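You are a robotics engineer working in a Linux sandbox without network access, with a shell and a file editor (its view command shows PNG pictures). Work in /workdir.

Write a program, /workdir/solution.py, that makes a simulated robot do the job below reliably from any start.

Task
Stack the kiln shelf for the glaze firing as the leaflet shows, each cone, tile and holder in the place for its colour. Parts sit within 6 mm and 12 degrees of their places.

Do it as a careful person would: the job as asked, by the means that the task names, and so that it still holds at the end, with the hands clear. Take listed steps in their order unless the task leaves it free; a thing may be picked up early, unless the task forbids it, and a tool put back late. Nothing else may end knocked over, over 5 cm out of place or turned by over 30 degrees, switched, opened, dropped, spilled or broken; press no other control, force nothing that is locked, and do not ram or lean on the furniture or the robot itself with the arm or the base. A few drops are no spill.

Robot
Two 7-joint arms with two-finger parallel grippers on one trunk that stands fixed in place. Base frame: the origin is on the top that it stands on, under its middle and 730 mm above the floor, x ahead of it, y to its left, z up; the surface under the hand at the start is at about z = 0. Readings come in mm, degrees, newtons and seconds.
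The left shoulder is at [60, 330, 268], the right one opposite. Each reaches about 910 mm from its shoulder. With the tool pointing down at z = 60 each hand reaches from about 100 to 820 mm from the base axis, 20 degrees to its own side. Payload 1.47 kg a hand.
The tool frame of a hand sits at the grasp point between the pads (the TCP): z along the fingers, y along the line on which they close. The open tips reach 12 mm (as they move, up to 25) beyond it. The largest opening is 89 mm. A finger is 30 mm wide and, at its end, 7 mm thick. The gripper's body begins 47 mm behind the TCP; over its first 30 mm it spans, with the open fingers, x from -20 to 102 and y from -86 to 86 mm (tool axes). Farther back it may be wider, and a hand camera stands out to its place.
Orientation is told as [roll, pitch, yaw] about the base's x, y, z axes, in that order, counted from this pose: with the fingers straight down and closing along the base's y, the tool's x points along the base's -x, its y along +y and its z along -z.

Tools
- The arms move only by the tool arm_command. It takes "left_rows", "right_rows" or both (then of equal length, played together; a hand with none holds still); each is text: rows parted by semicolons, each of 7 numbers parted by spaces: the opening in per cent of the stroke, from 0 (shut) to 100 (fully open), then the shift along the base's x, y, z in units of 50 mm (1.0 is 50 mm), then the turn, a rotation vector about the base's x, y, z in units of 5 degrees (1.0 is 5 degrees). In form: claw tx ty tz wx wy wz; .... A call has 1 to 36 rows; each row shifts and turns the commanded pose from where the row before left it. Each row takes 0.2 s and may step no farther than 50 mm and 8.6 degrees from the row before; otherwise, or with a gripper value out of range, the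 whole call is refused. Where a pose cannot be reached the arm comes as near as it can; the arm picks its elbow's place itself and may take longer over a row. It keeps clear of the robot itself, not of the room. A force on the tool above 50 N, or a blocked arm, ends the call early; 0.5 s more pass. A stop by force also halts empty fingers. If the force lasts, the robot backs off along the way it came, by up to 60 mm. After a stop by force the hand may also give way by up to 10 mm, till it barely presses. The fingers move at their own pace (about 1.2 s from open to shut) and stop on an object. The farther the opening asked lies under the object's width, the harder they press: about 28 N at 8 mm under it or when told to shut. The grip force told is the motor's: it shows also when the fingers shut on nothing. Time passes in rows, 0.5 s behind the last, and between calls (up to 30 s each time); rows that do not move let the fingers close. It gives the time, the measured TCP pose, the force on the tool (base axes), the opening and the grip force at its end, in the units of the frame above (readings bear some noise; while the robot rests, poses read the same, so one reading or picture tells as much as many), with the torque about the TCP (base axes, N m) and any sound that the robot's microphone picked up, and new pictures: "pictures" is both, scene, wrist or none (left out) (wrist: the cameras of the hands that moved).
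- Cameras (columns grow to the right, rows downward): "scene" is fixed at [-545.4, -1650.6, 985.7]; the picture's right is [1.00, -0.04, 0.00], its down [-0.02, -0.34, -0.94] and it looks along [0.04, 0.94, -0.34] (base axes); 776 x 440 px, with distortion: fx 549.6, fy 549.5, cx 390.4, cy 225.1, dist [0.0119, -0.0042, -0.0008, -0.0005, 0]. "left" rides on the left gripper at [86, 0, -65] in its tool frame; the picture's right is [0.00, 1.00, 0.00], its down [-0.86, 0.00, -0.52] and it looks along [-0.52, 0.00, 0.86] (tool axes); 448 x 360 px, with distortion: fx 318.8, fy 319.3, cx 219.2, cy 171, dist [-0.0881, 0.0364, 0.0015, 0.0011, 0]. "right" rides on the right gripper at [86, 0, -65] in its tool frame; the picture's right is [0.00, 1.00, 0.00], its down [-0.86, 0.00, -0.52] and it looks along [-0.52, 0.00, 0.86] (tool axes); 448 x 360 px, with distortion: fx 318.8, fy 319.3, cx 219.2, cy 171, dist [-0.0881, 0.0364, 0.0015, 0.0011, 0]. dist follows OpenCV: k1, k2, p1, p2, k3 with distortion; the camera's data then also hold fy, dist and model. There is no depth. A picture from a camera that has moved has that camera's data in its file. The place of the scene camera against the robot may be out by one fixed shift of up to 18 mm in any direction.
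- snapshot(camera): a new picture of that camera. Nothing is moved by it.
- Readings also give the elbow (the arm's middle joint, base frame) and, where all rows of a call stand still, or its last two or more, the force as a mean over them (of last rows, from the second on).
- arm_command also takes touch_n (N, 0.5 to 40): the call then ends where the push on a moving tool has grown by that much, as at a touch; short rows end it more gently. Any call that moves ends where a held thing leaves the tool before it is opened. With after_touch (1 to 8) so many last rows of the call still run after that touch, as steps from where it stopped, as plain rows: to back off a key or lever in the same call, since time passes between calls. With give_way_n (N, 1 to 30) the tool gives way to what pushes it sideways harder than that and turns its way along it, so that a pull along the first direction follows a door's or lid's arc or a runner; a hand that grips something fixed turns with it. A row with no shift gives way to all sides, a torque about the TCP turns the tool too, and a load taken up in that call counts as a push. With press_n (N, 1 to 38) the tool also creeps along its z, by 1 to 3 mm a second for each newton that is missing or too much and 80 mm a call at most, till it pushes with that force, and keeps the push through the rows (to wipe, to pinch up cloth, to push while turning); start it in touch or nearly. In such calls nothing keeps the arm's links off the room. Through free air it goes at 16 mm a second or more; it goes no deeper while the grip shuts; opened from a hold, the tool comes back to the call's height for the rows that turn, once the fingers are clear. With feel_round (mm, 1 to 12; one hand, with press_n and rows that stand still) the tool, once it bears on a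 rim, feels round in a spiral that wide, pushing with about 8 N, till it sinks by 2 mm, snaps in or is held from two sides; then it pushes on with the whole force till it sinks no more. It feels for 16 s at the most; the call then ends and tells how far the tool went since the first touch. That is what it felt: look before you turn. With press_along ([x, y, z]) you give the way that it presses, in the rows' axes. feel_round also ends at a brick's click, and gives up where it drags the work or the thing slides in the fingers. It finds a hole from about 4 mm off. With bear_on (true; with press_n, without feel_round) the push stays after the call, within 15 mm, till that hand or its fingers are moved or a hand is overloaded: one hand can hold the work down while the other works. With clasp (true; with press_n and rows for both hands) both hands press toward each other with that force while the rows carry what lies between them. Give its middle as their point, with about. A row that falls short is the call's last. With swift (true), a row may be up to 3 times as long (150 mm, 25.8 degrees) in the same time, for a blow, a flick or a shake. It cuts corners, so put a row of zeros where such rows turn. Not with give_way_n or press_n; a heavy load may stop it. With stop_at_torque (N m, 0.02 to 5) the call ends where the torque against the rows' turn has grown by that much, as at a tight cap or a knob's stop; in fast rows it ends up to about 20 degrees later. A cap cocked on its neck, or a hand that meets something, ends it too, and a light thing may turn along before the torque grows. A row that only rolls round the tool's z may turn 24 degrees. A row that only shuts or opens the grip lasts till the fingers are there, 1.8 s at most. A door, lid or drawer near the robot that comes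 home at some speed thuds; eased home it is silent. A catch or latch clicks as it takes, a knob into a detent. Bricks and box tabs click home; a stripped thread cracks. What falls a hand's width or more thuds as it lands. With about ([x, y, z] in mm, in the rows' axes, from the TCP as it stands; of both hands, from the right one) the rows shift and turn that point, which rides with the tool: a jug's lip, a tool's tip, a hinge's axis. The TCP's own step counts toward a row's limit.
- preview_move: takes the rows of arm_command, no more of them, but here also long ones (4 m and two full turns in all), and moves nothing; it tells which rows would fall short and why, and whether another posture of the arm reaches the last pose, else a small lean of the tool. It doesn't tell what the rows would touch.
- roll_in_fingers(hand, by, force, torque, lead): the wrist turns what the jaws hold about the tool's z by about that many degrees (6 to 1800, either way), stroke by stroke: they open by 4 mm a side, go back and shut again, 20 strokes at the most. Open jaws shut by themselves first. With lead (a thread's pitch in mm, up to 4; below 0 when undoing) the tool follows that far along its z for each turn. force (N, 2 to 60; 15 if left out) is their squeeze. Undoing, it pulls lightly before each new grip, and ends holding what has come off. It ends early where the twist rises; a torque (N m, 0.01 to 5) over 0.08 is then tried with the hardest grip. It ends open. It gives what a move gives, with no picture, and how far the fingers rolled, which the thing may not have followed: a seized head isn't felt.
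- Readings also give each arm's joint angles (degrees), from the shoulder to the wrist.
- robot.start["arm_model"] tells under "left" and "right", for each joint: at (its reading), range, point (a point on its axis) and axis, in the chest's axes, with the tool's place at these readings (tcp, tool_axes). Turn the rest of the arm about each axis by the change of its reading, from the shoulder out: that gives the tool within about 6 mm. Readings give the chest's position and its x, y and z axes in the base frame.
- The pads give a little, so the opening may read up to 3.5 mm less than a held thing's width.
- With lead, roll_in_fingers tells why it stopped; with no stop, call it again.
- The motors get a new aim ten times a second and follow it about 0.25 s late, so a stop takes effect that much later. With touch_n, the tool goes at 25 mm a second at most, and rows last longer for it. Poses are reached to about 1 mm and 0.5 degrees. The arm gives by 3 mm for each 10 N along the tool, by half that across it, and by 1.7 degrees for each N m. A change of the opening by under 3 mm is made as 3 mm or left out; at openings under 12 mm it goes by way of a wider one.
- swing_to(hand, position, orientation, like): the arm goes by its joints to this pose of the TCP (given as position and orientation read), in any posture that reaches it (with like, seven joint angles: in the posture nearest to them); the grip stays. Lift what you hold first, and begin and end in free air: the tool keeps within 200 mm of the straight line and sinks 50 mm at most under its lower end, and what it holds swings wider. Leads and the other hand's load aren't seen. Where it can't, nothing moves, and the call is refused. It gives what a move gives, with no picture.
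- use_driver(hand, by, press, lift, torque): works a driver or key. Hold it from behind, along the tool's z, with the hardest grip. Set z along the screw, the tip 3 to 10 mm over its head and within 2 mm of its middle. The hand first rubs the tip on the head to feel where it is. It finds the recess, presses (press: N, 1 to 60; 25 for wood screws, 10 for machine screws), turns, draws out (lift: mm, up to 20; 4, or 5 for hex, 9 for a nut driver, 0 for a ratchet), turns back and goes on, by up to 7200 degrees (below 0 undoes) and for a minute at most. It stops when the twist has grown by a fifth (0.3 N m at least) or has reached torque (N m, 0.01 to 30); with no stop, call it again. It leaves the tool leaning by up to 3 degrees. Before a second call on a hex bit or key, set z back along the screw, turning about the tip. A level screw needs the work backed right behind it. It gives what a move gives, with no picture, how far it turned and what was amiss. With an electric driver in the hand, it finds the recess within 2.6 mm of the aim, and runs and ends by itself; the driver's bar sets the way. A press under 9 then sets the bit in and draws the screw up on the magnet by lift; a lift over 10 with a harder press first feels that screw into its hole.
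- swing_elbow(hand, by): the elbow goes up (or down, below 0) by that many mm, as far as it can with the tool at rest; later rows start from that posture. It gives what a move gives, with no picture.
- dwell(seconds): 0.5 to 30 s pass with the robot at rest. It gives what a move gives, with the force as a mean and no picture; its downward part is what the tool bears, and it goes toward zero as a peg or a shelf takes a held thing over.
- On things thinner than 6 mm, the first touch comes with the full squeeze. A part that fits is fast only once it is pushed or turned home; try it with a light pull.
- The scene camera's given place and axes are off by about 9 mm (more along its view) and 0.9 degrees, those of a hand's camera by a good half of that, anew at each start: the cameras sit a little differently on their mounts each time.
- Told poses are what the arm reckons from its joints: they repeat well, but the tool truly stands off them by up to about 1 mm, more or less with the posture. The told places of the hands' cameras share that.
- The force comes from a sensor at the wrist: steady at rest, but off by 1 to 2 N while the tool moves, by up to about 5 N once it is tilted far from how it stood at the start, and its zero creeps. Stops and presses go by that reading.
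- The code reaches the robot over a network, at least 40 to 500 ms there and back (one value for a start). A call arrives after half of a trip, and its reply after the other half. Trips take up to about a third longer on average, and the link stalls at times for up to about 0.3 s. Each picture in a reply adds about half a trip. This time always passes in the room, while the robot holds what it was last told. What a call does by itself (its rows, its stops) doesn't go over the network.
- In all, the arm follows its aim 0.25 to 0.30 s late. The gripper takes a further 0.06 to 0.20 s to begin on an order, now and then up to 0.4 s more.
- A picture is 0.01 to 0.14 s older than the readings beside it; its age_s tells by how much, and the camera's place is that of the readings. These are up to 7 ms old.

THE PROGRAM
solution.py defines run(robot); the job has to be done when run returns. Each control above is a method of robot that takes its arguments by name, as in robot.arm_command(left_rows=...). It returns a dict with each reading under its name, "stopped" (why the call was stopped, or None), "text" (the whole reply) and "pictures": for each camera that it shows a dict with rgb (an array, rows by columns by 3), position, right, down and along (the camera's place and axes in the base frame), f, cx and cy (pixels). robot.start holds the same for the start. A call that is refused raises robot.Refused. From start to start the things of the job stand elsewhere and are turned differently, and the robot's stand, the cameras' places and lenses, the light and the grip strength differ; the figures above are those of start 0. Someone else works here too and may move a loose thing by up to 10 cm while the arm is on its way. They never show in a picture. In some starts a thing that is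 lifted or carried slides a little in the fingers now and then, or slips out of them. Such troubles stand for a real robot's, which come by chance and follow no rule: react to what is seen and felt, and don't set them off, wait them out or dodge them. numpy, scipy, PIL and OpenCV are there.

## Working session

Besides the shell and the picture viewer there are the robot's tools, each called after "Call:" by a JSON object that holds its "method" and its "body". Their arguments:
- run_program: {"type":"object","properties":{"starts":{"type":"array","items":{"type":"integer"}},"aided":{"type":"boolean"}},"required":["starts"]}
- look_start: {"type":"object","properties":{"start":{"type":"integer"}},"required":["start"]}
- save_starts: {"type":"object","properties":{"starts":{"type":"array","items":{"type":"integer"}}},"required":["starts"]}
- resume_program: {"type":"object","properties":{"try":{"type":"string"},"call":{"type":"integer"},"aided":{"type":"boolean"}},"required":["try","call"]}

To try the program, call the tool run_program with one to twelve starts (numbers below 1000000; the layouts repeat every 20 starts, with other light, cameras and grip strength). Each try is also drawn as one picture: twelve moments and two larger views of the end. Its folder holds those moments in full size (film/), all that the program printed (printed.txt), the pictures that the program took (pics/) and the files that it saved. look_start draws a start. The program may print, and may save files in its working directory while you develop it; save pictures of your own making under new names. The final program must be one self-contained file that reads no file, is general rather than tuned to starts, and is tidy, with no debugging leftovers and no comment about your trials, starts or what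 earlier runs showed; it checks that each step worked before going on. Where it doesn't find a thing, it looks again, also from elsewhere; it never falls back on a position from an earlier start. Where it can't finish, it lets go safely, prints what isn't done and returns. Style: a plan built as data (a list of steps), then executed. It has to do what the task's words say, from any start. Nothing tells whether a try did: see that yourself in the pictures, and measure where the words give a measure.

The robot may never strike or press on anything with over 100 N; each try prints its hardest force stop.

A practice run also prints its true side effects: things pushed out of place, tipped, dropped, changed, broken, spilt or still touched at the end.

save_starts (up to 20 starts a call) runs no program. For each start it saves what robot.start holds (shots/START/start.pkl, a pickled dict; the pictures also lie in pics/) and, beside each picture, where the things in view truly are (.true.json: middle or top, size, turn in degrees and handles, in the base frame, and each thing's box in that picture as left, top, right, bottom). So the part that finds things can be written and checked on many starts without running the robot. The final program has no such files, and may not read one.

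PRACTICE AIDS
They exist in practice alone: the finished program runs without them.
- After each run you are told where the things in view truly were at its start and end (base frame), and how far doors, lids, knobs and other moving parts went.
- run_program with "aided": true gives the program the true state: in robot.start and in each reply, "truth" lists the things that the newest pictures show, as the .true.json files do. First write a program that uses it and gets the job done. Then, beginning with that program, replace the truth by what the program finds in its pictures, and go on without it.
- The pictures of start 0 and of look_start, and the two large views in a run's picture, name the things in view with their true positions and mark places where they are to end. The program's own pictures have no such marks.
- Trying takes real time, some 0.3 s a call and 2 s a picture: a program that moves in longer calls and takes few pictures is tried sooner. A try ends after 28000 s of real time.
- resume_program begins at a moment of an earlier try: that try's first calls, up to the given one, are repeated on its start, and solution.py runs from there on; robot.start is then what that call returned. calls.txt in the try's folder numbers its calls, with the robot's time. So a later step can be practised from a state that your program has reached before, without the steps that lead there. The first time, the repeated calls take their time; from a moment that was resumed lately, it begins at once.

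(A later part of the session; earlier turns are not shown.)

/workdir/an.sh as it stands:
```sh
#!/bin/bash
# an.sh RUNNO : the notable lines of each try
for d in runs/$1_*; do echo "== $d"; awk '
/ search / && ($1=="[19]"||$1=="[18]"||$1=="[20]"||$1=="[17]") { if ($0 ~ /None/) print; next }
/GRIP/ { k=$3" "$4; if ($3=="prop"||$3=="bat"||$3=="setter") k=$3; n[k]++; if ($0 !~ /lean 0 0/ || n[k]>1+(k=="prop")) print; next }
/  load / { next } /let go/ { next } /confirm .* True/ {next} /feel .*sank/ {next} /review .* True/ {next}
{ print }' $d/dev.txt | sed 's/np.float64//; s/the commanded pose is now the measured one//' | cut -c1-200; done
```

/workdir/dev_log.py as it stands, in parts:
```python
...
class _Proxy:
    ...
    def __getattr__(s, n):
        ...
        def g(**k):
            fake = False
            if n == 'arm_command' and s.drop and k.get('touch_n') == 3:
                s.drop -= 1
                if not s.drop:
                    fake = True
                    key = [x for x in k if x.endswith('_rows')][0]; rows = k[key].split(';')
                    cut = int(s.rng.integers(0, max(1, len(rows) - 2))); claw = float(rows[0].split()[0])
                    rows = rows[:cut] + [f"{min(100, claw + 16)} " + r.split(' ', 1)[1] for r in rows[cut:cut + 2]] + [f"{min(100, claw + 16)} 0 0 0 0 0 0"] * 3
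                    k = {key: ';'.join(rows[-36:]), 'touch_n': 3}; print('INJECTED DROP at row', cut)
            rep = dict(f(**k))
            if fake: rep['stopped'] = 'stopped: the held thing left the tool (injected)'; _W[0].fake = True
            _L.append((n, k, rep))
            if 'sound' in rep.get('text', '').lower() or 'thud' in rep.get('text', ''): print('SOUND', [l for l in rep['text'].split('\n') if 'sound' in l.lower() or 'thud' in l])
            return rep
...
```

```bash
cd /workdir && ./an.sh 025 | grep -v "INJECTED\|carry interrupted" | sed 's/the held thing left the tool (injected)/DROP/' | cut -c1-130
```

```text
== runs/025_start1018
[30] Trouble: the left arm stopped: DROP
[45] search prop ((0.79), [342.0, 200.0, 39.0], 16, 0) err [ 0.9 -0.1 -0.5] -0.2 tilt 0/0
[69] GRIP prop left w 56 yaw 87 -90 lean 0 0 to [414. 105.  24.] open 76.0 76.0 cost 0.4 cpu 17
[98] Trouble: the right arm stopped: DROP
[114] search blue holder ((0.84), [469.0, -159.0, 32.0], -110, 0) err [ 0.9 -0.6  0.2] -0.5 tilt 0/0
[117] GRIP blue holder right w 60 yaw 160 -90 lean 0 0 to [414.  25.  24.] open 80.0 80.0 cost 0.9 cpu 30
[128]   SLID 0.81 w 59.2 [-0.1  0.2 -1. ] -0.3 err [0.5 0.1 1.5] 0.2 tilt 0/0
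[144] Trouble: the left arm stopped: DROP
[156] search bat ((0.74), [428.0, 255.0, 24.0], 140, 5) err [ 0.4  0.1 -1.2] -0.0 tilt 5/5
[159] GRIP bat left w 58 yaw 50 90 lean -5 0 to [414.  25.  79.] open 78.0 78.0 cost 1.6 cpu 34
[179] GRIP green holder right w 60 yaw 88 -90 lean -5 15 to [414.  25.  89.] open 80.0 80.0 cost 2.5 cpu 36
[187] Trouble: the right arm stopped: DROP
[199] search green holder ((0.87), [407.0, -314.0, 28.0], 177, 18) err [ 0.3 -0.   0.8] -0.3 tilt 18/18
[201] GRIP green holder right w 60 yaw -93 90 lean 18 0 to [414.  25.  89.] open 80.0 80.0 cost 4.4 cpu 46
[207]   SLID 0.73 w 59.5 [ 0.1  0.5 -0.2] -1.5 err [ 0.7  0.3 -0.2] -0.1 tilt 17/19
[231] Trouble: the right arm stopped: DROP
[243] search setter ((0.88), [202.0, 160.0, 21.0], -1, 0) err [ 1.3 -0.2 -0. ] -0.0 tilt 0/0
[246] GRIP setter left w 45 yaw 89 90 lean 0 0 to [299.  25.  24.] open 65.0 65.0 cost 5.2 cpu 50
[264] GRIP yellow cone left w 15 yaw 91 90 lean 15 15 to [299.  62.  33.] open 35.0 35.0 cost 7.8 cpu 52
[365] The shelf is stacked.
[365] cpu 61 calls 365 troubles 5
== runs/025_start1019
[23] search blue holder ((0.8), [389.0, -191.0, 32.0], 171, 0) 
[23] search green holder ((0.82), [288.0, -278.0, 32.0], 106, 0) 
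[23] search setter ((0.83), [161.0, 209.0, 21.0], 116, 0) 
[23] search bat ((0.79), [413.0, 241.0, 27.0], 0, 0) 
[23] search prop ((0.84), [325.0, 302.0, 39.0], 34, 0) 
[23] search prop ((0.77), [308.0, 171.0, 40.0], -180, 0) 
[23] search blue tile ((0.81), [269.0, -214.0, 42.0], 0, 0) 
[23] search green tile ((0.73), [269.0, -144.0, 42.0], 0, 0) 
[23] search pink cone ((0.83), [189.0, -179.0, 45.0], -1, 0) 
[23] search yellow cone ((0.82), [189.0, -239.0, 45.0], 0, 0) 
[23] search white cone ((0.82), [189.0, -119.0, 45.0], -1, 0) 
[35] Trouble: the left arm stopped: DROP
[50] search prop ((0.75), [307.0, 166.0, 39.0], -68, 0) err [ 0.8  1.  -0.5] 0.1 tilt 0/0
[60]   SLID 0.83 w 56.1 [-0.3  0.   3.5] -0.0 err [ 0.9  0.4 -0.2] -0.3 tilt 0/0
[72] GRIP prop left w 56 yaw 124 90 lean 0 0 to [363. 106.  24.] open 76.0 76.0 cost 0.4 cpu 18
[98] Trouble: the right arm stopped: DROP
[113] search blue holder ((0.87), [407.0, -172.0, 32.0], -169, 0) err [1.3 0.9 0.2] -0.0 tilt 0/0
[115] GRIP blue holder right w 60 yaw 101 -90 lean 0 0 to [363.  26.  24.] open 80.0 80.0 cost 0.4 cpu 31
[145] Trouble: the left arm stopped: DROP
[157] search bat ((0.81), [374.0, 224.0, 21.0], 118, 4) err [ 0.5  0.7 -1. ] -0.0 tilt 4/4
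[159] GRIP prop left w 56 yaw 91 90 lean 0 0 to [433. 144.  12.] open 76.0 76.0 cost 0.4 cpu 39
[176] GRIP prop left w 56 yaw -90 -90 lean 0 0 to [433. 144.  12.] open 76.0 76.0 cost 0.4 cpu 45
[192] GRIP prop left w 56 yaw -90 -90 lean 0 0 to [433. 144.  12.] open 76.0 76.0 cost 0.4 cpu 51
[208] GRIP prop left w 56 yaw -90 -90 lean 0 0 to [433. 144.  12.] open 76.0 76.0 cost 0.4 cpu 56
[224] GRIP prop left w 56 yaw -90 -90 lean 0 0 to [433. 144.  12.] open 76.0 76.0 cost 0.4 cpu 61
[240] GRIP prop left w 56 yaw -90 -90 lean 0 0 to [433. 144.  12.] open 76.0 76.0 cost 0.4 cpu 67
[256] GRIP prop left w 56 yaw -90 -90 lean 0 0 to [433. 144.  12.] open 76.0 76.0 cost 0.4 cpu 72
[272] GRIP prop left w 56 yaw -90 -90 lean 0 0 to [433. 144.  12.] open 76.0 76.0 cost 0.4 cpu 77
[288] GRIP prop left w 56 yaw -90 -90 lean 0 0 to [433. 144.  12.] open 76.0 76.0 cost 0.4 cpu 83
[304] GRIP prop left w 56 yaw -90 -90 lean 0 0 to [433. 144.  12.] open 76.0 76.0 cost 0.4 cpu 89
[321] GRIP prop left w 56 yaw -90 -90 lean 0 0 to [433. 144.  12.] open 76.0 76.0 cost 0.4 cpu 95
[337] GRIP prop left w 56 yaw -90 -90 lean 0 0 to [433. 144.  12.] open 76.0 76.0 cost 0.4 cpu 101
[353] GRIP prop left w 56 yaw -90 -90 lean 0 0 to [433. 144.  12.] open 76.0 76.0 cost 0.4 cpu 108
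[369] GRIP prop left w 56 yaw -90 -90 lean 0 0 to [433. 144.  12.] open 76.0 76.0 cost 0.4 cpu 113
[375]   SLID 0.69 w 56.1 [-1.4 -0.1 19.8] 0.1 err [-0.6  1.   0.2] 0.3 tilt 0/0
[385] GRIP prop left w 56 yaw -90 -90 lean 0 0 to [433. 144.  12.] open 76.0 76.0 cost 0.4 cpu 120
[401] GRIP prop left w 56 yaw -90 -90 lean 0 0 to [433. 144.  12.] open 76.0 76.0 cost 0.4 cpu 125
[407]   SLID 0.71 w 56.1 [-0.7 -0.  17.2] 0.6 err [ 0.4  1.1 -0.5] -0.2 tilt 0/0
[417] GRIP prop left w 56 yaw -90 -90 lean 0 0 to [433. 144.  12.] open 76.0 76.0 cost 0.4 cpu 131
[433] GRIP prop left w 56 yaw -90 -90 lean 0 0 to [433. 144.  12.] open 76.0 76.0 cost 0.4 cpu 136
[449] GRIP prop left w 56 yaw -90 -90 lean 0 0 to [433. 144.  12.] open 76.0 76.0 cost 0.4 cpu 142
[466] GRIP prop left w 56 yaw -90 -90 lean 0 0 to [433. 144.  12.] open 76.0 76.0 cost 0.4 cpu 147
[482] GRIP prop left w 56 yaw -90 -90 lean 0 0 to [433. 144.  12.] open 76.0 76.0 cost 0.4 cpu 152
[498] GRIP prop left w 56 yaw -90 -90 lean 0 0 to [433. 144.  12.] open 76.0 76.0 cost 0.4 cpu 158
[514] GRIP prop left w 56 yaw -90 -90 lean 0 0 to [433. 144.  12.] open 76.0 76.0 cost 0.4 cpu 163
[530] GRIP prop left w 56 yaw -90 -90 lean 0 0 to [433. 144.  12.] open 76.0 76.0 cost 0.4 cpu 170
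[546] GRIP prop left w 56 yaw -90 -90 lean 0 0 to [433. 144.  12.] open 76.0 76.0 cost 0.4 cpu 175
[562] GRIP prop left w 56 yaw -90 -90 lean 0 0 to [433. 144.  12.] open 76.0 76.0 cost 0.4 cpu 181
[578] GRIP prop left w 56 yaw -90 -90 lean 0 0 to [433. 144.  12.] open 76.0 76.0 cost 0.4 cpu 186
[594] GRIP prop left w 56 yaw -90 -90 lean 0 0 to [433. 144.  12.] open 76.0 76.0 cost 0.4 cpu 191
[610] GRIP prop left w 56 yaw -90 -90 lean 0 0 to [433. 144.  12.] open 76.0 76.0 cost 0.4 cpu 196
[627] GRIP prop left w 56 yaw -90 -90 lean 0 0 to [433. 144.  12.] open 76.0 76.0 cost 0.4 cpu 202
[643] GRIP prop left w 56 yaw -90 -90 lean 0 0 to [433. 144.  12.] open 76.0 76.0 cost 0.4 cpu 208
[659] GRIP prop left w 56 yaw -90 -90 lean 0 0 to [433. 144.  12.] open 76.0 76.0 cost 0.4 cpu 213
[675] GRIP prop left w 56 yaw -90 -90 lean 0 0 to [433. 144.  12.] open 76.0 76.0 cost 0.4 cpu 219
[691] GRIP prop left w 56 yaw -90 -90 lean 0 0 to [433. 144.  12.] open 76.0 76.0 cost 0.4 cpu 225
[707] GRIP prop left w 56 yaw -90 -90 lean 0 0 to [433. 144.  12.] open 76.0 76.0 cost 0.4 cpu 231
[723] GRIP prop left w 56 yaw -90 -90 lean 0 0 to [433. 144.  12.] open 76.0 76.0 cost 0.4 cpu 237
[739] GRIP prop left w 56 yaw -90 -90 lean 0 0 to [433. 144.  12.] open 76.0 76.0 cost 0.4 cpu 243
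[755] GRIP prop left w 56 yaw -90 -90 lean 0 0 to [433. 144.  12.] open 76.0 76.0 cost 0.4 cpu 249
[771] GRIP prop left w 56 yaw -90 -90 lean 0 0 to [433. 144.  12.] open 76.0 76.0 cost 0.4 cpu 255
[788] GRIP prop left w 56 yaw -90 -90 lean 0 0 to [433. 144.  12.] open 76.0 76.0 cost 0.4 cpu 261
[804] GRIP prop left w 56 yaw -90 -90 lean 0 0 to [433. 144.  12.] open 76.0 76.0 cost 0.4 cpu 267
[820] GRIP prop left w 56 yaw -90 -90 lean 0 0 to [433. 144.  12.] open 76.0 76.0 cost 0.4 cpu 273
[836] GRIP prop left w 56 yaw -90 -90 lean 0 0 to [433. 144.  12.] open 76.0 76.0 cost 0.4 cpu 278
[852] GRIP prop left w 56 yaw -90 -90 lean 0 0 to [433. 144.  12.] open 76.0 76.0 cost 0.4 cpu 283
[868] GRIP prop left w 56 yaw -90 -90 lean 0 0 to [433. 144.  12.] open 76.0 76.0 cost 0.4 cpu 287
[884] GRIP prop left w 56 yaw -90 -90 lean 0 0 to [433. 144.  12.] open 76.0 76.0 cost 0.4 cpu 292
[900] GRIP prop left w 56 yaw -90 -90 lean 0 0 to [433. 144.  12.] open 76.0 76.0 cost 0.4 cpu 296
[916] GRIP prop left w 56 yaw -90 -90 lean 0 0 to [433. 144.  12.] open 76.0 76.0 cost 0.4 cpu 301
[932] GRIP prop left w 56 yaw -90 -90 lean 0 0 to [433. 144.  12.] open 76.0 76.0 cost 0.4 cpu 305
[949] GRIP prop left w 56 yaw -90 -90 lean 0 0 to [433. 144.  12.] open 76.0 76.0 cost 0.4 cpu 310
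[965] GRIP prop left w 56 yaw -90 -90 lean 0 0 to [433. 144.  12.] open 76.0 76.0 cost 0.4 cpu 315
[981] GRIP prop left w 56 yaw -90 -90 lean 0 0 to [433. 144.  12.] open 76.0 76.0 cost 0.4 cpu 320
[997] GRIP prop left w 56 yaw -90 -90 lean 0 0 to [433. 144.  12.] open 76.0 76.0 cost 0.4 cpu 324
[1013] GRIP prop left w 56 yaw -90 -90 lean 0 0 to [433. 144.  12.] open 76.0 76.0 cost 0.4 cpu 329
[1029] GRIP prop left w 56 yaw -90 -90 lean 0 0 to [433. 144.  12.] open 76.0 76.0 cost 0.4 cpu 333
[1045] GRIP prop left w 56 yaw -90 -90 lean 0 0 to [433. 144.  12.] open 76.0 76.0 cost 0.4 cpu 338
[1061] GRIP prop left w 56 yaw -90 -90 lean 0 0 to [433. 144.  12.] open 76.0 76.0 cost 0.4 cpu 343
[1077] GRIP prop left w 56 yaw -90 -90 lean 0 0 to [433. 144.  12.] open 76.0 76.0 cost 0.4 cpu 348
[1083]   SLID 0.8 w 56.1 [-1.  -0.4 15.5] -0.1 err [-0.1  0.3 -0.4] 0.1 tilt 0/0
[1093] GRIP prop left w 56 yaw -90 -90 lean 0 0 to [433. 144.  12.] open 76.0 76.0 cost 0.4 cpu 353
[1110] GRIP prop left w 56 yaw -90 -90 lean 0 0 to [433. 144.  12.] open 76.0 76.0 cost 0.4 cpu 358
[1126] GRIP prop left w 56 yaw -90 -90 lean 0 0 to [433. 144.  12.] open 76.0 76.0 cost 0.4 cpu 363
[1142] GRIP prop left w 56 yaw -90 -90 lean 0 0 to [433. 144.  12.] open 76.0 76.0 cost 0.4 cpu 367
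[1158] GRIP prop left w 56 yaw -90 -90 lean 0 0 to [433. 144.  12.] open 76.0 76.0 cost 0.4 cpu 372
[1174] GRIP prop left w 56 yaw -90 -90 lean 0 0 to [433. 144.  12.] open 76.0 76.0 cost 0.4 cpu 377
[1190] GRIP prop left w 56 yaw -90 -90 lean 0 0 to [433. 144.  12.] open 76.0 76.0 cost 0.4 cpu 381
[1206] GRIP prop left w 56 yaw -90 -90 lean 0 0 to [433. 144.  12.] open 76.0 76.0 cost 0.4 cpu 386
[1222] GRIP prop left w 56 yaw -90 -90 lean 0 0 to [433. 144.  12.] open 76.0 76.0 cost 0.4 cpu 391
[1238] GRIP prop left w 56 yaw -90 -90 lean 0 0 to [433. 144.  12.] open 76.0 76.0 cost 0.4 cpu 395
[1254] GRIP prop left w 56 yaw -90 -90 lean 0 0 to [433. 144.  12.] open 76.0 76.0 cost 0.4 cpu 400
[1271] GRIP prop left w 56 yaw -90 -90 lean 0 0 to [433. 144.  12.] open 76.0 76.0 cost 0.4 cpu 404
[1287] GRIP prop left w 56 yaw -90 -90 lean 0 0 to [433. 144.  12.] open 76.0 76.0 cost 0.4 cpu 409
[1303] GRIP prop left w 56 yaw -90 -90 lean 0 0 to [433. 144.  12.] open 76.0 76.0 cost 0.4 cpu 413
[1309]   SLID 0.75 w 56.1 [ 0.1 -0.3 15.6] 0.3 err [ 0.4  0.8 -0.3] -0.2 tilt 0/0
[1319] GRIP prop left w 56 yaw -90 -90 lean 0 0 to [433. 144.  12.] open 76.0 76.0 cost 0.4 cpu 419
[1335] GRIP prop left w 56 yaw -90 -90 lean 0 0 to [433. 144.  12.] open 76.0 76.0 cost 0.4 cpu 423
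[1343] Trouble: the left arm stopped in row 3 (left hand): the held thing left the tool; 
[1355] search prop ((0.72), [434.0, 143.0, 39.0], 0, 0) err [ 0.2  0.7 -0.5] 0.1 tilt 0/0
[1357] GRIP prop left w 56 yaw 90 90 lean 0 0 to [433. 144.  12.] open 76.0 76.0 cost 0.4 cpu 430
[1373] GRIP prop left w 56 yaw 90 90 lean 0 0 to [433. 144.  12.] open 76.0 76.0 cost 0.4 cpu 435
[1390] GRIP prop left w 56 yaw 90 90 lean 0 0 to [433. 144.  12.] open 76.0 76.0 cost 0.4 cpu 440
[1406] GRIP prop left w 56 yaw 90 90 lean 0 0 to [433. 144.  12.] open 76.0 76.0 cost 0.4 cpu 445
[1412]   SLID 0.88 w 56.1 [-0.7 -0.6 14.1] -0.1 err [ 0.4  1.2 -0.5] 0.1 tilt 0/0
[1423] GRIP prop left w 56 yaw 90 90 lean 0 0 to [433. 144.  12.] open 76.0 76.0 cost 0.4 cpu 451
[1439] GRIP prop left w 56 yaw 90 90 lean 0 0 to [433. 144.  12.] open 76.0 76.0 cost 0.4 cpu 457
[1456] GRIP prop left w 56 yaw 90 90 lean 0 0 to [433. 144.  12.] open 76.0 76.0 cost 0.4 cpu 463
[1472] GRIP prop left w 56 yaw 90 90 lean 0 0 to [433. 144.  12.] open 76.0 76.0 cost 0.4 cpu 468
[1489] GRIP prop left w 56 yaw 90 90 lean 0 0 to [433. 144.  12.] open 76.0 76.0 cost 0.4 cpu 474
[1505] GRIP prop left w 56 yaw 90 90 lean 0 0 to [433. 144.  12.] open 76.0 76.0 cost 0.4 cpu 479
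[1522] GRIP prop left w 56 yaw 90 90 lean 0 0 to [433. 144.  12.] open 76.0 76.0 cost 0.4 cpu 485
[1538] GRIP prop left w 56 yaw 90 90 lean 0 0 to [433. 144.  12.] open 76.0 76.0 cost 0.4 cpu 491
[1555] GRIP prop left w 56 yaw 90 90 lean 0 0 to [433. 144.  12.] open 76.0 76.0 cost 0.4 cpu 497
[1571] GRIP prop left w 56 yaw 90 90 lean 0 0 to [433. 144.  12.] open 76.0 76.0 cost 0.4 cpu 502
[1588] GRIP prop left w 56 yaw 90 90 lean 0 0 to [433. 144.  12.] open 76.0 76.0 cost 0.4 cpu 508
[1604] GRIP prop left w 56 yaw 90 90 lean 0 0 to [433. 144.  12.] open 76.0 76.0 cost 0.4 cpu 513
[1621] GRIP prop left w 56 yaw 90 90 lean 0 0 to [433. 144.  12.] open 76.0 76.0 cost 0.4 cpu 519
[1637] GRIP prop left w 56 yaw 90 90 lean 0 0 to [433. 144.  12.] open 76.0 76.0 cost 0.4 cpu 524
[1654] GRIP prop left w 56 yaw 90 90 lean 0 0 to [433. 144.  12.] open 76.0 76.0 cost 0.4 cpu 530
[1670] GRIP prop left w 56 yaw 90 90 lean 0 0 to [433. 144.  12.] open 76.0 76.0 cost 0.4 cpu 535
[1687] GRIP prop left w 56 yaw 90 90 lean 0 0 to [433. 144.  12.] open 76.0 76.0 cost 0.4 cpu 541
[1703] GRIP prop left w 56 yaw 90 90 lean 0 0 to [433. 144.  12.] open 76.0 76.0 cost 0.4 cpu 546
[1720] GRIP prop left w 56 yaw 90 90 lean 0 0 to [433. 144.  12.] open 76.0 76.0 cost 0.4 cpu 551
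[1736] GRIP prop left w 56 yaw 90 90 lean 0 0 to [433. 144.  12.] open 76.0 76.0 cost 0.4 cpu 556
[1753] GRIP prop left w 56 yaw 90 90 lean 0 0 to [433. 144.  12.] open 76.0 76.0 cost 0.4 cpu 561
[1769] GRIP prop left w 56 yaw 90 90 lean 0 0 to [433. 144.  12.] open 76.0 76.0 cost 0.4 cpu 566
[1786] GRIP prop left w 56 yaw 90 90 lean 0 0 to [433. 144.  12.] open 76.0 76.0 cost 0.4 cpu 571
[1802] GRIP prop left w 56 yaw 90 90 lean 0 0 to [433. 144.  12.] open 76.0 76.0 cost 0.4 cpu 577
[1811]   SLID 0.82 w 56.1 [-1.1 -0.5 21.3] -0.5 err [0.7 0.4 0.3] 0.1 tilt 0/0
[1822] GRIP prop left w 56 yaw 90 90 lean 0 0 to [433. 144.  12.] open 76.0 76.0 cost 0.4 cpu 583
[1838] GRIP prop left w 56 yaw 90 90 lean 0 0 to [433. 144.  12.] open 76.0 76.0 cost 0.4 cpu 589
[1855] GRIP prop left w 56 yaw 90 90 lean 0 0 to [433. 144.  12.] open 76.0 76.0 cost 0.4 cpu 594
[1871] GRIP prop left w 56 yaw 90 90 lean 0 0 to [433. 144.  12.] open 76.0 76.0 cost 0.4 cpu 601
[1888] GRIP prop left w 56 yaw 90 90 lean 0 0 to [433. 144.  12.] open 76.0 76.0 cost 0.4 cpu 607
[1904] GRIP prop left w 56 yaw 90 90 lean 0 0 to [433. 144.  12.] open 76.0 76.0 cost 0.4 cpu 614
[1921] GRIP prop left w 56 yaw 90 90 lean 0 0 to [433. 144.  12.] open 76.0 76.0 cost 0.4 cpu 620
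[1927]   SLID 0.81 w 56.3 [-1.3 -0.5 20.2] -0.3 err [ 0.2  0.4 -0.4] -0.5 tilt 0/0
[1929] Trouble: the left arm stopped in row 2 (left hand): the held thing left the tool; 
[1940] search prop ((0.79), [433.0, 146.0, 39.0], 1, 0) err [ 0.5  0.7 -0.5] -0.4 tilt 0/0
[1942] GRIP prop left w 24 yaw -179 -180 lean 0 0 to [433. 144.  12.] open 44.0 44.0 cost 2.8 cpu 630
[1958] GRIP prop left w 24 yaw -179 -180 lean 0 0 to [433. 144.  12.] open 44.0 44.0 cost 2.8 cpu 637
[1974] GRIP prop left w 24 yaw -180 -180 lean 0 0 to [433. 144.  12.] open 44.0 44.0 cost 2.8 cpu 644
[1990] GRIP prop left w 24 yaw -179 -180 lean 0 0 to [433. 144.  12.] open 44.0 44.0 cost 2.8 cpu 650
[2006] GRIP prop left w 24 yaw -180 -180 lean 0 0 to [433. 144.  12.] open 44.0 44.0 cost 2.8 cpu 658
[2022] GRIP prop left w 24 yaw -179 -180 lean 0 0 to [433. 144.  12.] open 44.0 44.0 cost 2.8 cpu 664
[2039] GRIP prop left w 24 yaw -180 -180 lean 0 0 to [433. 144.  12.] open 44.0 44.0 cost 2.8 cpu 671
[2055] GRIP prop left w 24 yaw -180 -180 lean 0 0 to [433. 144.  12.] open 44.0 44.0 cost 2.8 cpu 677
[2071] GRIP prop left w 24 yaw 180 -180 lean 0 0 to [433. 144.  12.] open 44.0 44.0 cost 2.8 cpu 684
[2087] GRIP prop left w 24 yaw 180 -180 lean 0 0 to [433. 144.  12.] open 44.0 44.0 cost 2.8 cpu 690
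[2104] GRIP prop left w 24 yaw -179 -180 lean 0 0 to [433. 144.  12.] open 44.0 44.0 cost 2.8 cpu 697
[2120] GRIP prop left w 24 yaw -179 -180 lean 0 0 to [433. 144.  12.] open 44.0 44.0 cost 2.8 cpu 703
[2136] GRIP prop left w 24 yaw -179 -180 lean 0 0 to [433. 144.  12.] open 44.0 44.0 cost 2.8 cpu 710
[2152] GRIP prop left w 24 yaw -180 -180 lean 0 0 to [433. 144.  12.] open 44.0 44.0 cost 2.8 cpu 716
[2169] GRIP prop left w 24 yaw -180 -180 lean 0 0 to [433. 144.  12.] open 44.0 44.0 cost 2.8 cpu 722
[2185] GRIP prop left w 24 yaw -180 -180 lean 0 0 to [433. 144.  12.] open 44.0 44.0 cost 2.8 cpu 729
[2201] GRIP prop left w 24 yaw -180 -180 lean 0 0 to [433. 144.  12.] open 44.0 44.0 cost 2.8 cpu 736
[2207]   SLID 0.69 w 24.0 [ 0.1 -0.6 20.1] 0.6 err [-3.1  0.9 -3.6] -0.4 tilt 1/2
[2217] GRIP prop left w 24 yaw -180 -180 lean 0 0 to [433. 144.  12.] open 44.0 44.0 cost 2.8 cpu 746
[2233] Not done: stand the left prop on its mark
[2233] Not done: lay the bat on the props
[2233] Not done: set the green holder on the bat
[2233] Not done: put the setter on its mark
[2233] Not done: stand the yellow cone in its socket
[2233] Not done: stand the pink cone in its socket
[2233] Not done: stand the white cone in its socket
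[2233] Not done: stand the blue tile in its slot
[2233] Not done: stand the green tile in its slot
[2233] cpu 747 calls 2233 troubles 5
== runs/025_start1022
[30] Trouble: the right arm stopped: DROP
[45] search prop ((0.75), [351.0, 82.0, 39.0], -23, 0) err [ 0.7 -0.5 -0.5] 0.1 tilt 0/0
[65] GRIP prop left w 56 yaw 41 90 lean 0 0 to [413.   5.  24.] open 76.0 76.0 cost 0.4 cpu 25
[93] Trouble: the right arm stopped: DROP
[104] search blue holder ((0.88), [484.0, -147.0, 42.0], 18, 90) err [ 0.5  0.4 -0.5] -0.2 tilt 90/90
[107] GRIP blue holder right w 73 yaw -162 -90 lean -15 75 to [ 431. -325.   12.] open 88.9 88.9 cost 19.7 cpu 45
[128] GRIP blue holder right w 60 yaw -180 90 lean 0 0 to [413. -75.  24.] open 80.0 80.0 cost 0.6 cpu 48
[136]   SLID 0.81 w 59.1 [0.9 0.6 0.4] -2.7 err [ 0.3 -0.5 -1.2] -0.0 tilt 2/0
[156] Trouble: the left arm stopped: DROP
[167] search bat ((0.79), [448.0, 72.0, 57.0], -176, 26) err [ 0.3 -0.3 -0.5] -0.8 tilt 26/26
[170] GRIP bat left w 58 yaw -86 90 lean -11 15 to [413. -75.  79.] open 78.0 78.0 cost 4.6 cpu 63
[192] GRIP green holder right w 60 yaw 101 -90 lean -18 0 to [413. -75.  89.] open 80.0 80.0 cost 4.3 cpu 65
[200] Trouble: the right arm stopped: DROP
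[212] search green holder ((0.9), [529.0, -114.0, 29.0], -166, 15) err [0.1 0.1 0.5] 0.2 tilt 15/16
[215] GRIP green holder right w 60 yaw -76 90 lean 15 0 to [413. -75.  89.] open 80.0 80.0 cost 4.1 cpu 73
[245] Trouble: the right arm stopped: DROP
[257] search setter ((0.89), [181.0, 86.0, 18.0], 7, 16) err [0.2 0.2 0.1] 0.3 tilt 16/16
[261] GRIP setter left w 45 yaw 97 90 lean 16 0 to [298. -75.  24.] open 65.0 65.0 cost 2.3 cpu 76
[280] GRIP yellow cone left w 15 yaw -1 0 lean 15 15 to [298. -38.  33.] open 35.0 35.0 cost 11.4 cpu 78
[299] GRIP pink cone left w 15 yaw 89 90 lean 30 30 to [298.  -8.  33.] open 35.0 35.0 cost 10.0 cpu 80
[319] GRIP white cone left w 15 yaw 88 90 lean 15 15 to [298. -69.  33.] open 35.0 35.0 cost 6.5 cpu 82
[383] The shelf is stacked.
[383] cpu 88 calls 383 troubles 5
== runs/025_start1024
[30] Trouble: the left arm stopped: DROP
[45] search prop ((0.83), [343.0, 269.0, 39.0], -117, 0) err [-0.4  0.4 -0.5] -0.0 tilt 0/0
[65] GRIP prop left w 56 yaw 163 -90 lean 0 0 to [413. 206.  24.] open 76.0 76.0 cost 0.4 cpu 18
[91]   SLID 0.84 w 59.2 [0.5 0.4 1.4] 1.8 err [-1.2 -0.  -1.7] -0.0 tilt 2/0
[111] Trouble: the left arm stopped: DROP
[122] search bat ((0.76), [442.0, 256.0, 63.0], -173, 29) err [-0.8  0.9 -1.3] -0.4 tilt 29/29
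[125] GRIP bat left w 58 yaw 97 -90 lean 29 0 to [413. 126.  79.] open 78.0 78.0 cost 4.0 cpu 36
[155] Trouble: the right arm stopped: DROP
[171] search green holder ((0.86), [458.0, -65.0, 32.0], -113, 0) err [1.  0.6 0.2] -0.2 tilt 0/0
[174] GRIP green holder left w 60 yaw 157 -90 lean 0 0 to [413. 126.  89.] open 80.0 80.0 cost 2.1 cpu 48
[178] Trouble: the green holder is not between the fingers
[188] search green holder ((0.83), [405.0, -48.0, 32.0], -116, 0) err [-0.2  0.5  0.2] -0.3 tilt 0/0
[191] GRIP green holder left w 60 yaw 154 -90 lean 0 0 to [413. 126.  89.] open 80.0 80.0 cost 1.1 cpu 58
[213] GRIP setter left w 45 yaw -88 -90 lean 30 30 to [298. 126.  24.] open 65.0 65.0 cost 9.1 cpu 59
[338] The shelf is stacked.
[338] cpu 71 calls 338 troubles 4
```

```bash
cd /workdir && ls && wc -l src/* && cat mk.sh && cat sw.py
```

```text
an.sh
cal0.py
cal247.npy
cals.pkl
chk_loc.py
col.pkl
dev0.py
dev_log.py
dev_survey.py
ed.py
l1.txt
l2.txt
leafchk.py
lib0.py
loc.txt
lt.py
lv.py
mk.sh
mont.py
off.py
old
pics
rect0.py
rect1.py
rl.py
runs
seat.pkl
seat_res.pkl
shots
solution.py
src
start0
sw.py
t_c.py
t_cal.py
t_cal2.py
t_col.py
t_dbg.py
t_hand.py
t_like.py
t_loc.py
t_plan.py
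t_s.py
t_seat.py
t_seat_data.py
t_show.py
t_w.py
tab.py
tab.txt
tab2.py
tr.py
vw.py
  206 src/a_geom.py
  237 src/b_parts.py
  123 src/c_vision.py
  264 src/d_find.py
  160 src/e_arm.py
  306 src/f_world.py
  138 src/g_look.py
  306 src/h_work.py
   96 src/i_plan.py
 1836 total
#!/bin/bash
# mk.sh final | mk.sh [drop-chance [which,kinds]]
cd /workdir; cat src/[a-i]_*.py > solution.py
if [ "$1" != final ]; then cat dev_log.py >> solution.py; echo "_DROP = ${1:-0}; _WHICH = '${2:-}'.split(',')" >> solution.py; fi
python -c "exec(open('solution.py').read())"
from rl import *
from t_plan import Fake, show
def state(run, call, nth=0, after=True):
    R=Run(run); S=pickle.load(open(f'runs/{run}/search.pkl','rb')); s=[x for x in S if x['call']==call][nth]
    w=Worker(Fake(R.start)); w.world=World(s['shelf'],[a.shoulder for a in w.arms])
    for p,at in zip(w.world.parts,s['poses']): p.pose=at
    for name,at in s['racks']:
        if name=='rack': w.world.fixtures.append(fixture("rack", at, 1.0, block((-25, 25), (-10, 10), (0, 11))))
        else: w.world.fixtures.append(fixture("runners", at, 1.0,*(block((-33, 33), (y - 10, y + 10), (-10, 0)) for y in (-55, 55))))
    part=w.world.parts[s['part']]; part.last=s['last']; part.pose=s['at'] if after else None
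    lo,hi,st=s['floor']
    return R,w,part,s,[R.view(c) for c in s['views']],Floor(lo,hi+st/2,st)
def play(w, step, n=6):
    for _ in range(n):
        if step.done(w.world) and not w.to_clear: return True
        t=time.time(); place=step.place(w.world)
        spare=[p for p in w.world.all(step.kind) if all(o.miss(w.world,p)>1 for o in PLAN if o is not step)]
        try: g=w.next_grip(sorted(spare,key=lambda p:distance(p.pose,place.pose)),place)
        except Trouble as e: print('  TROUBLE',e,round(time.time()-t)); return False
        show(g,t); g.part.pose=g.place.pose; w.to_clear=[o for o in w.to_clear if o is not g.part]
    return step.done(w.world)
```

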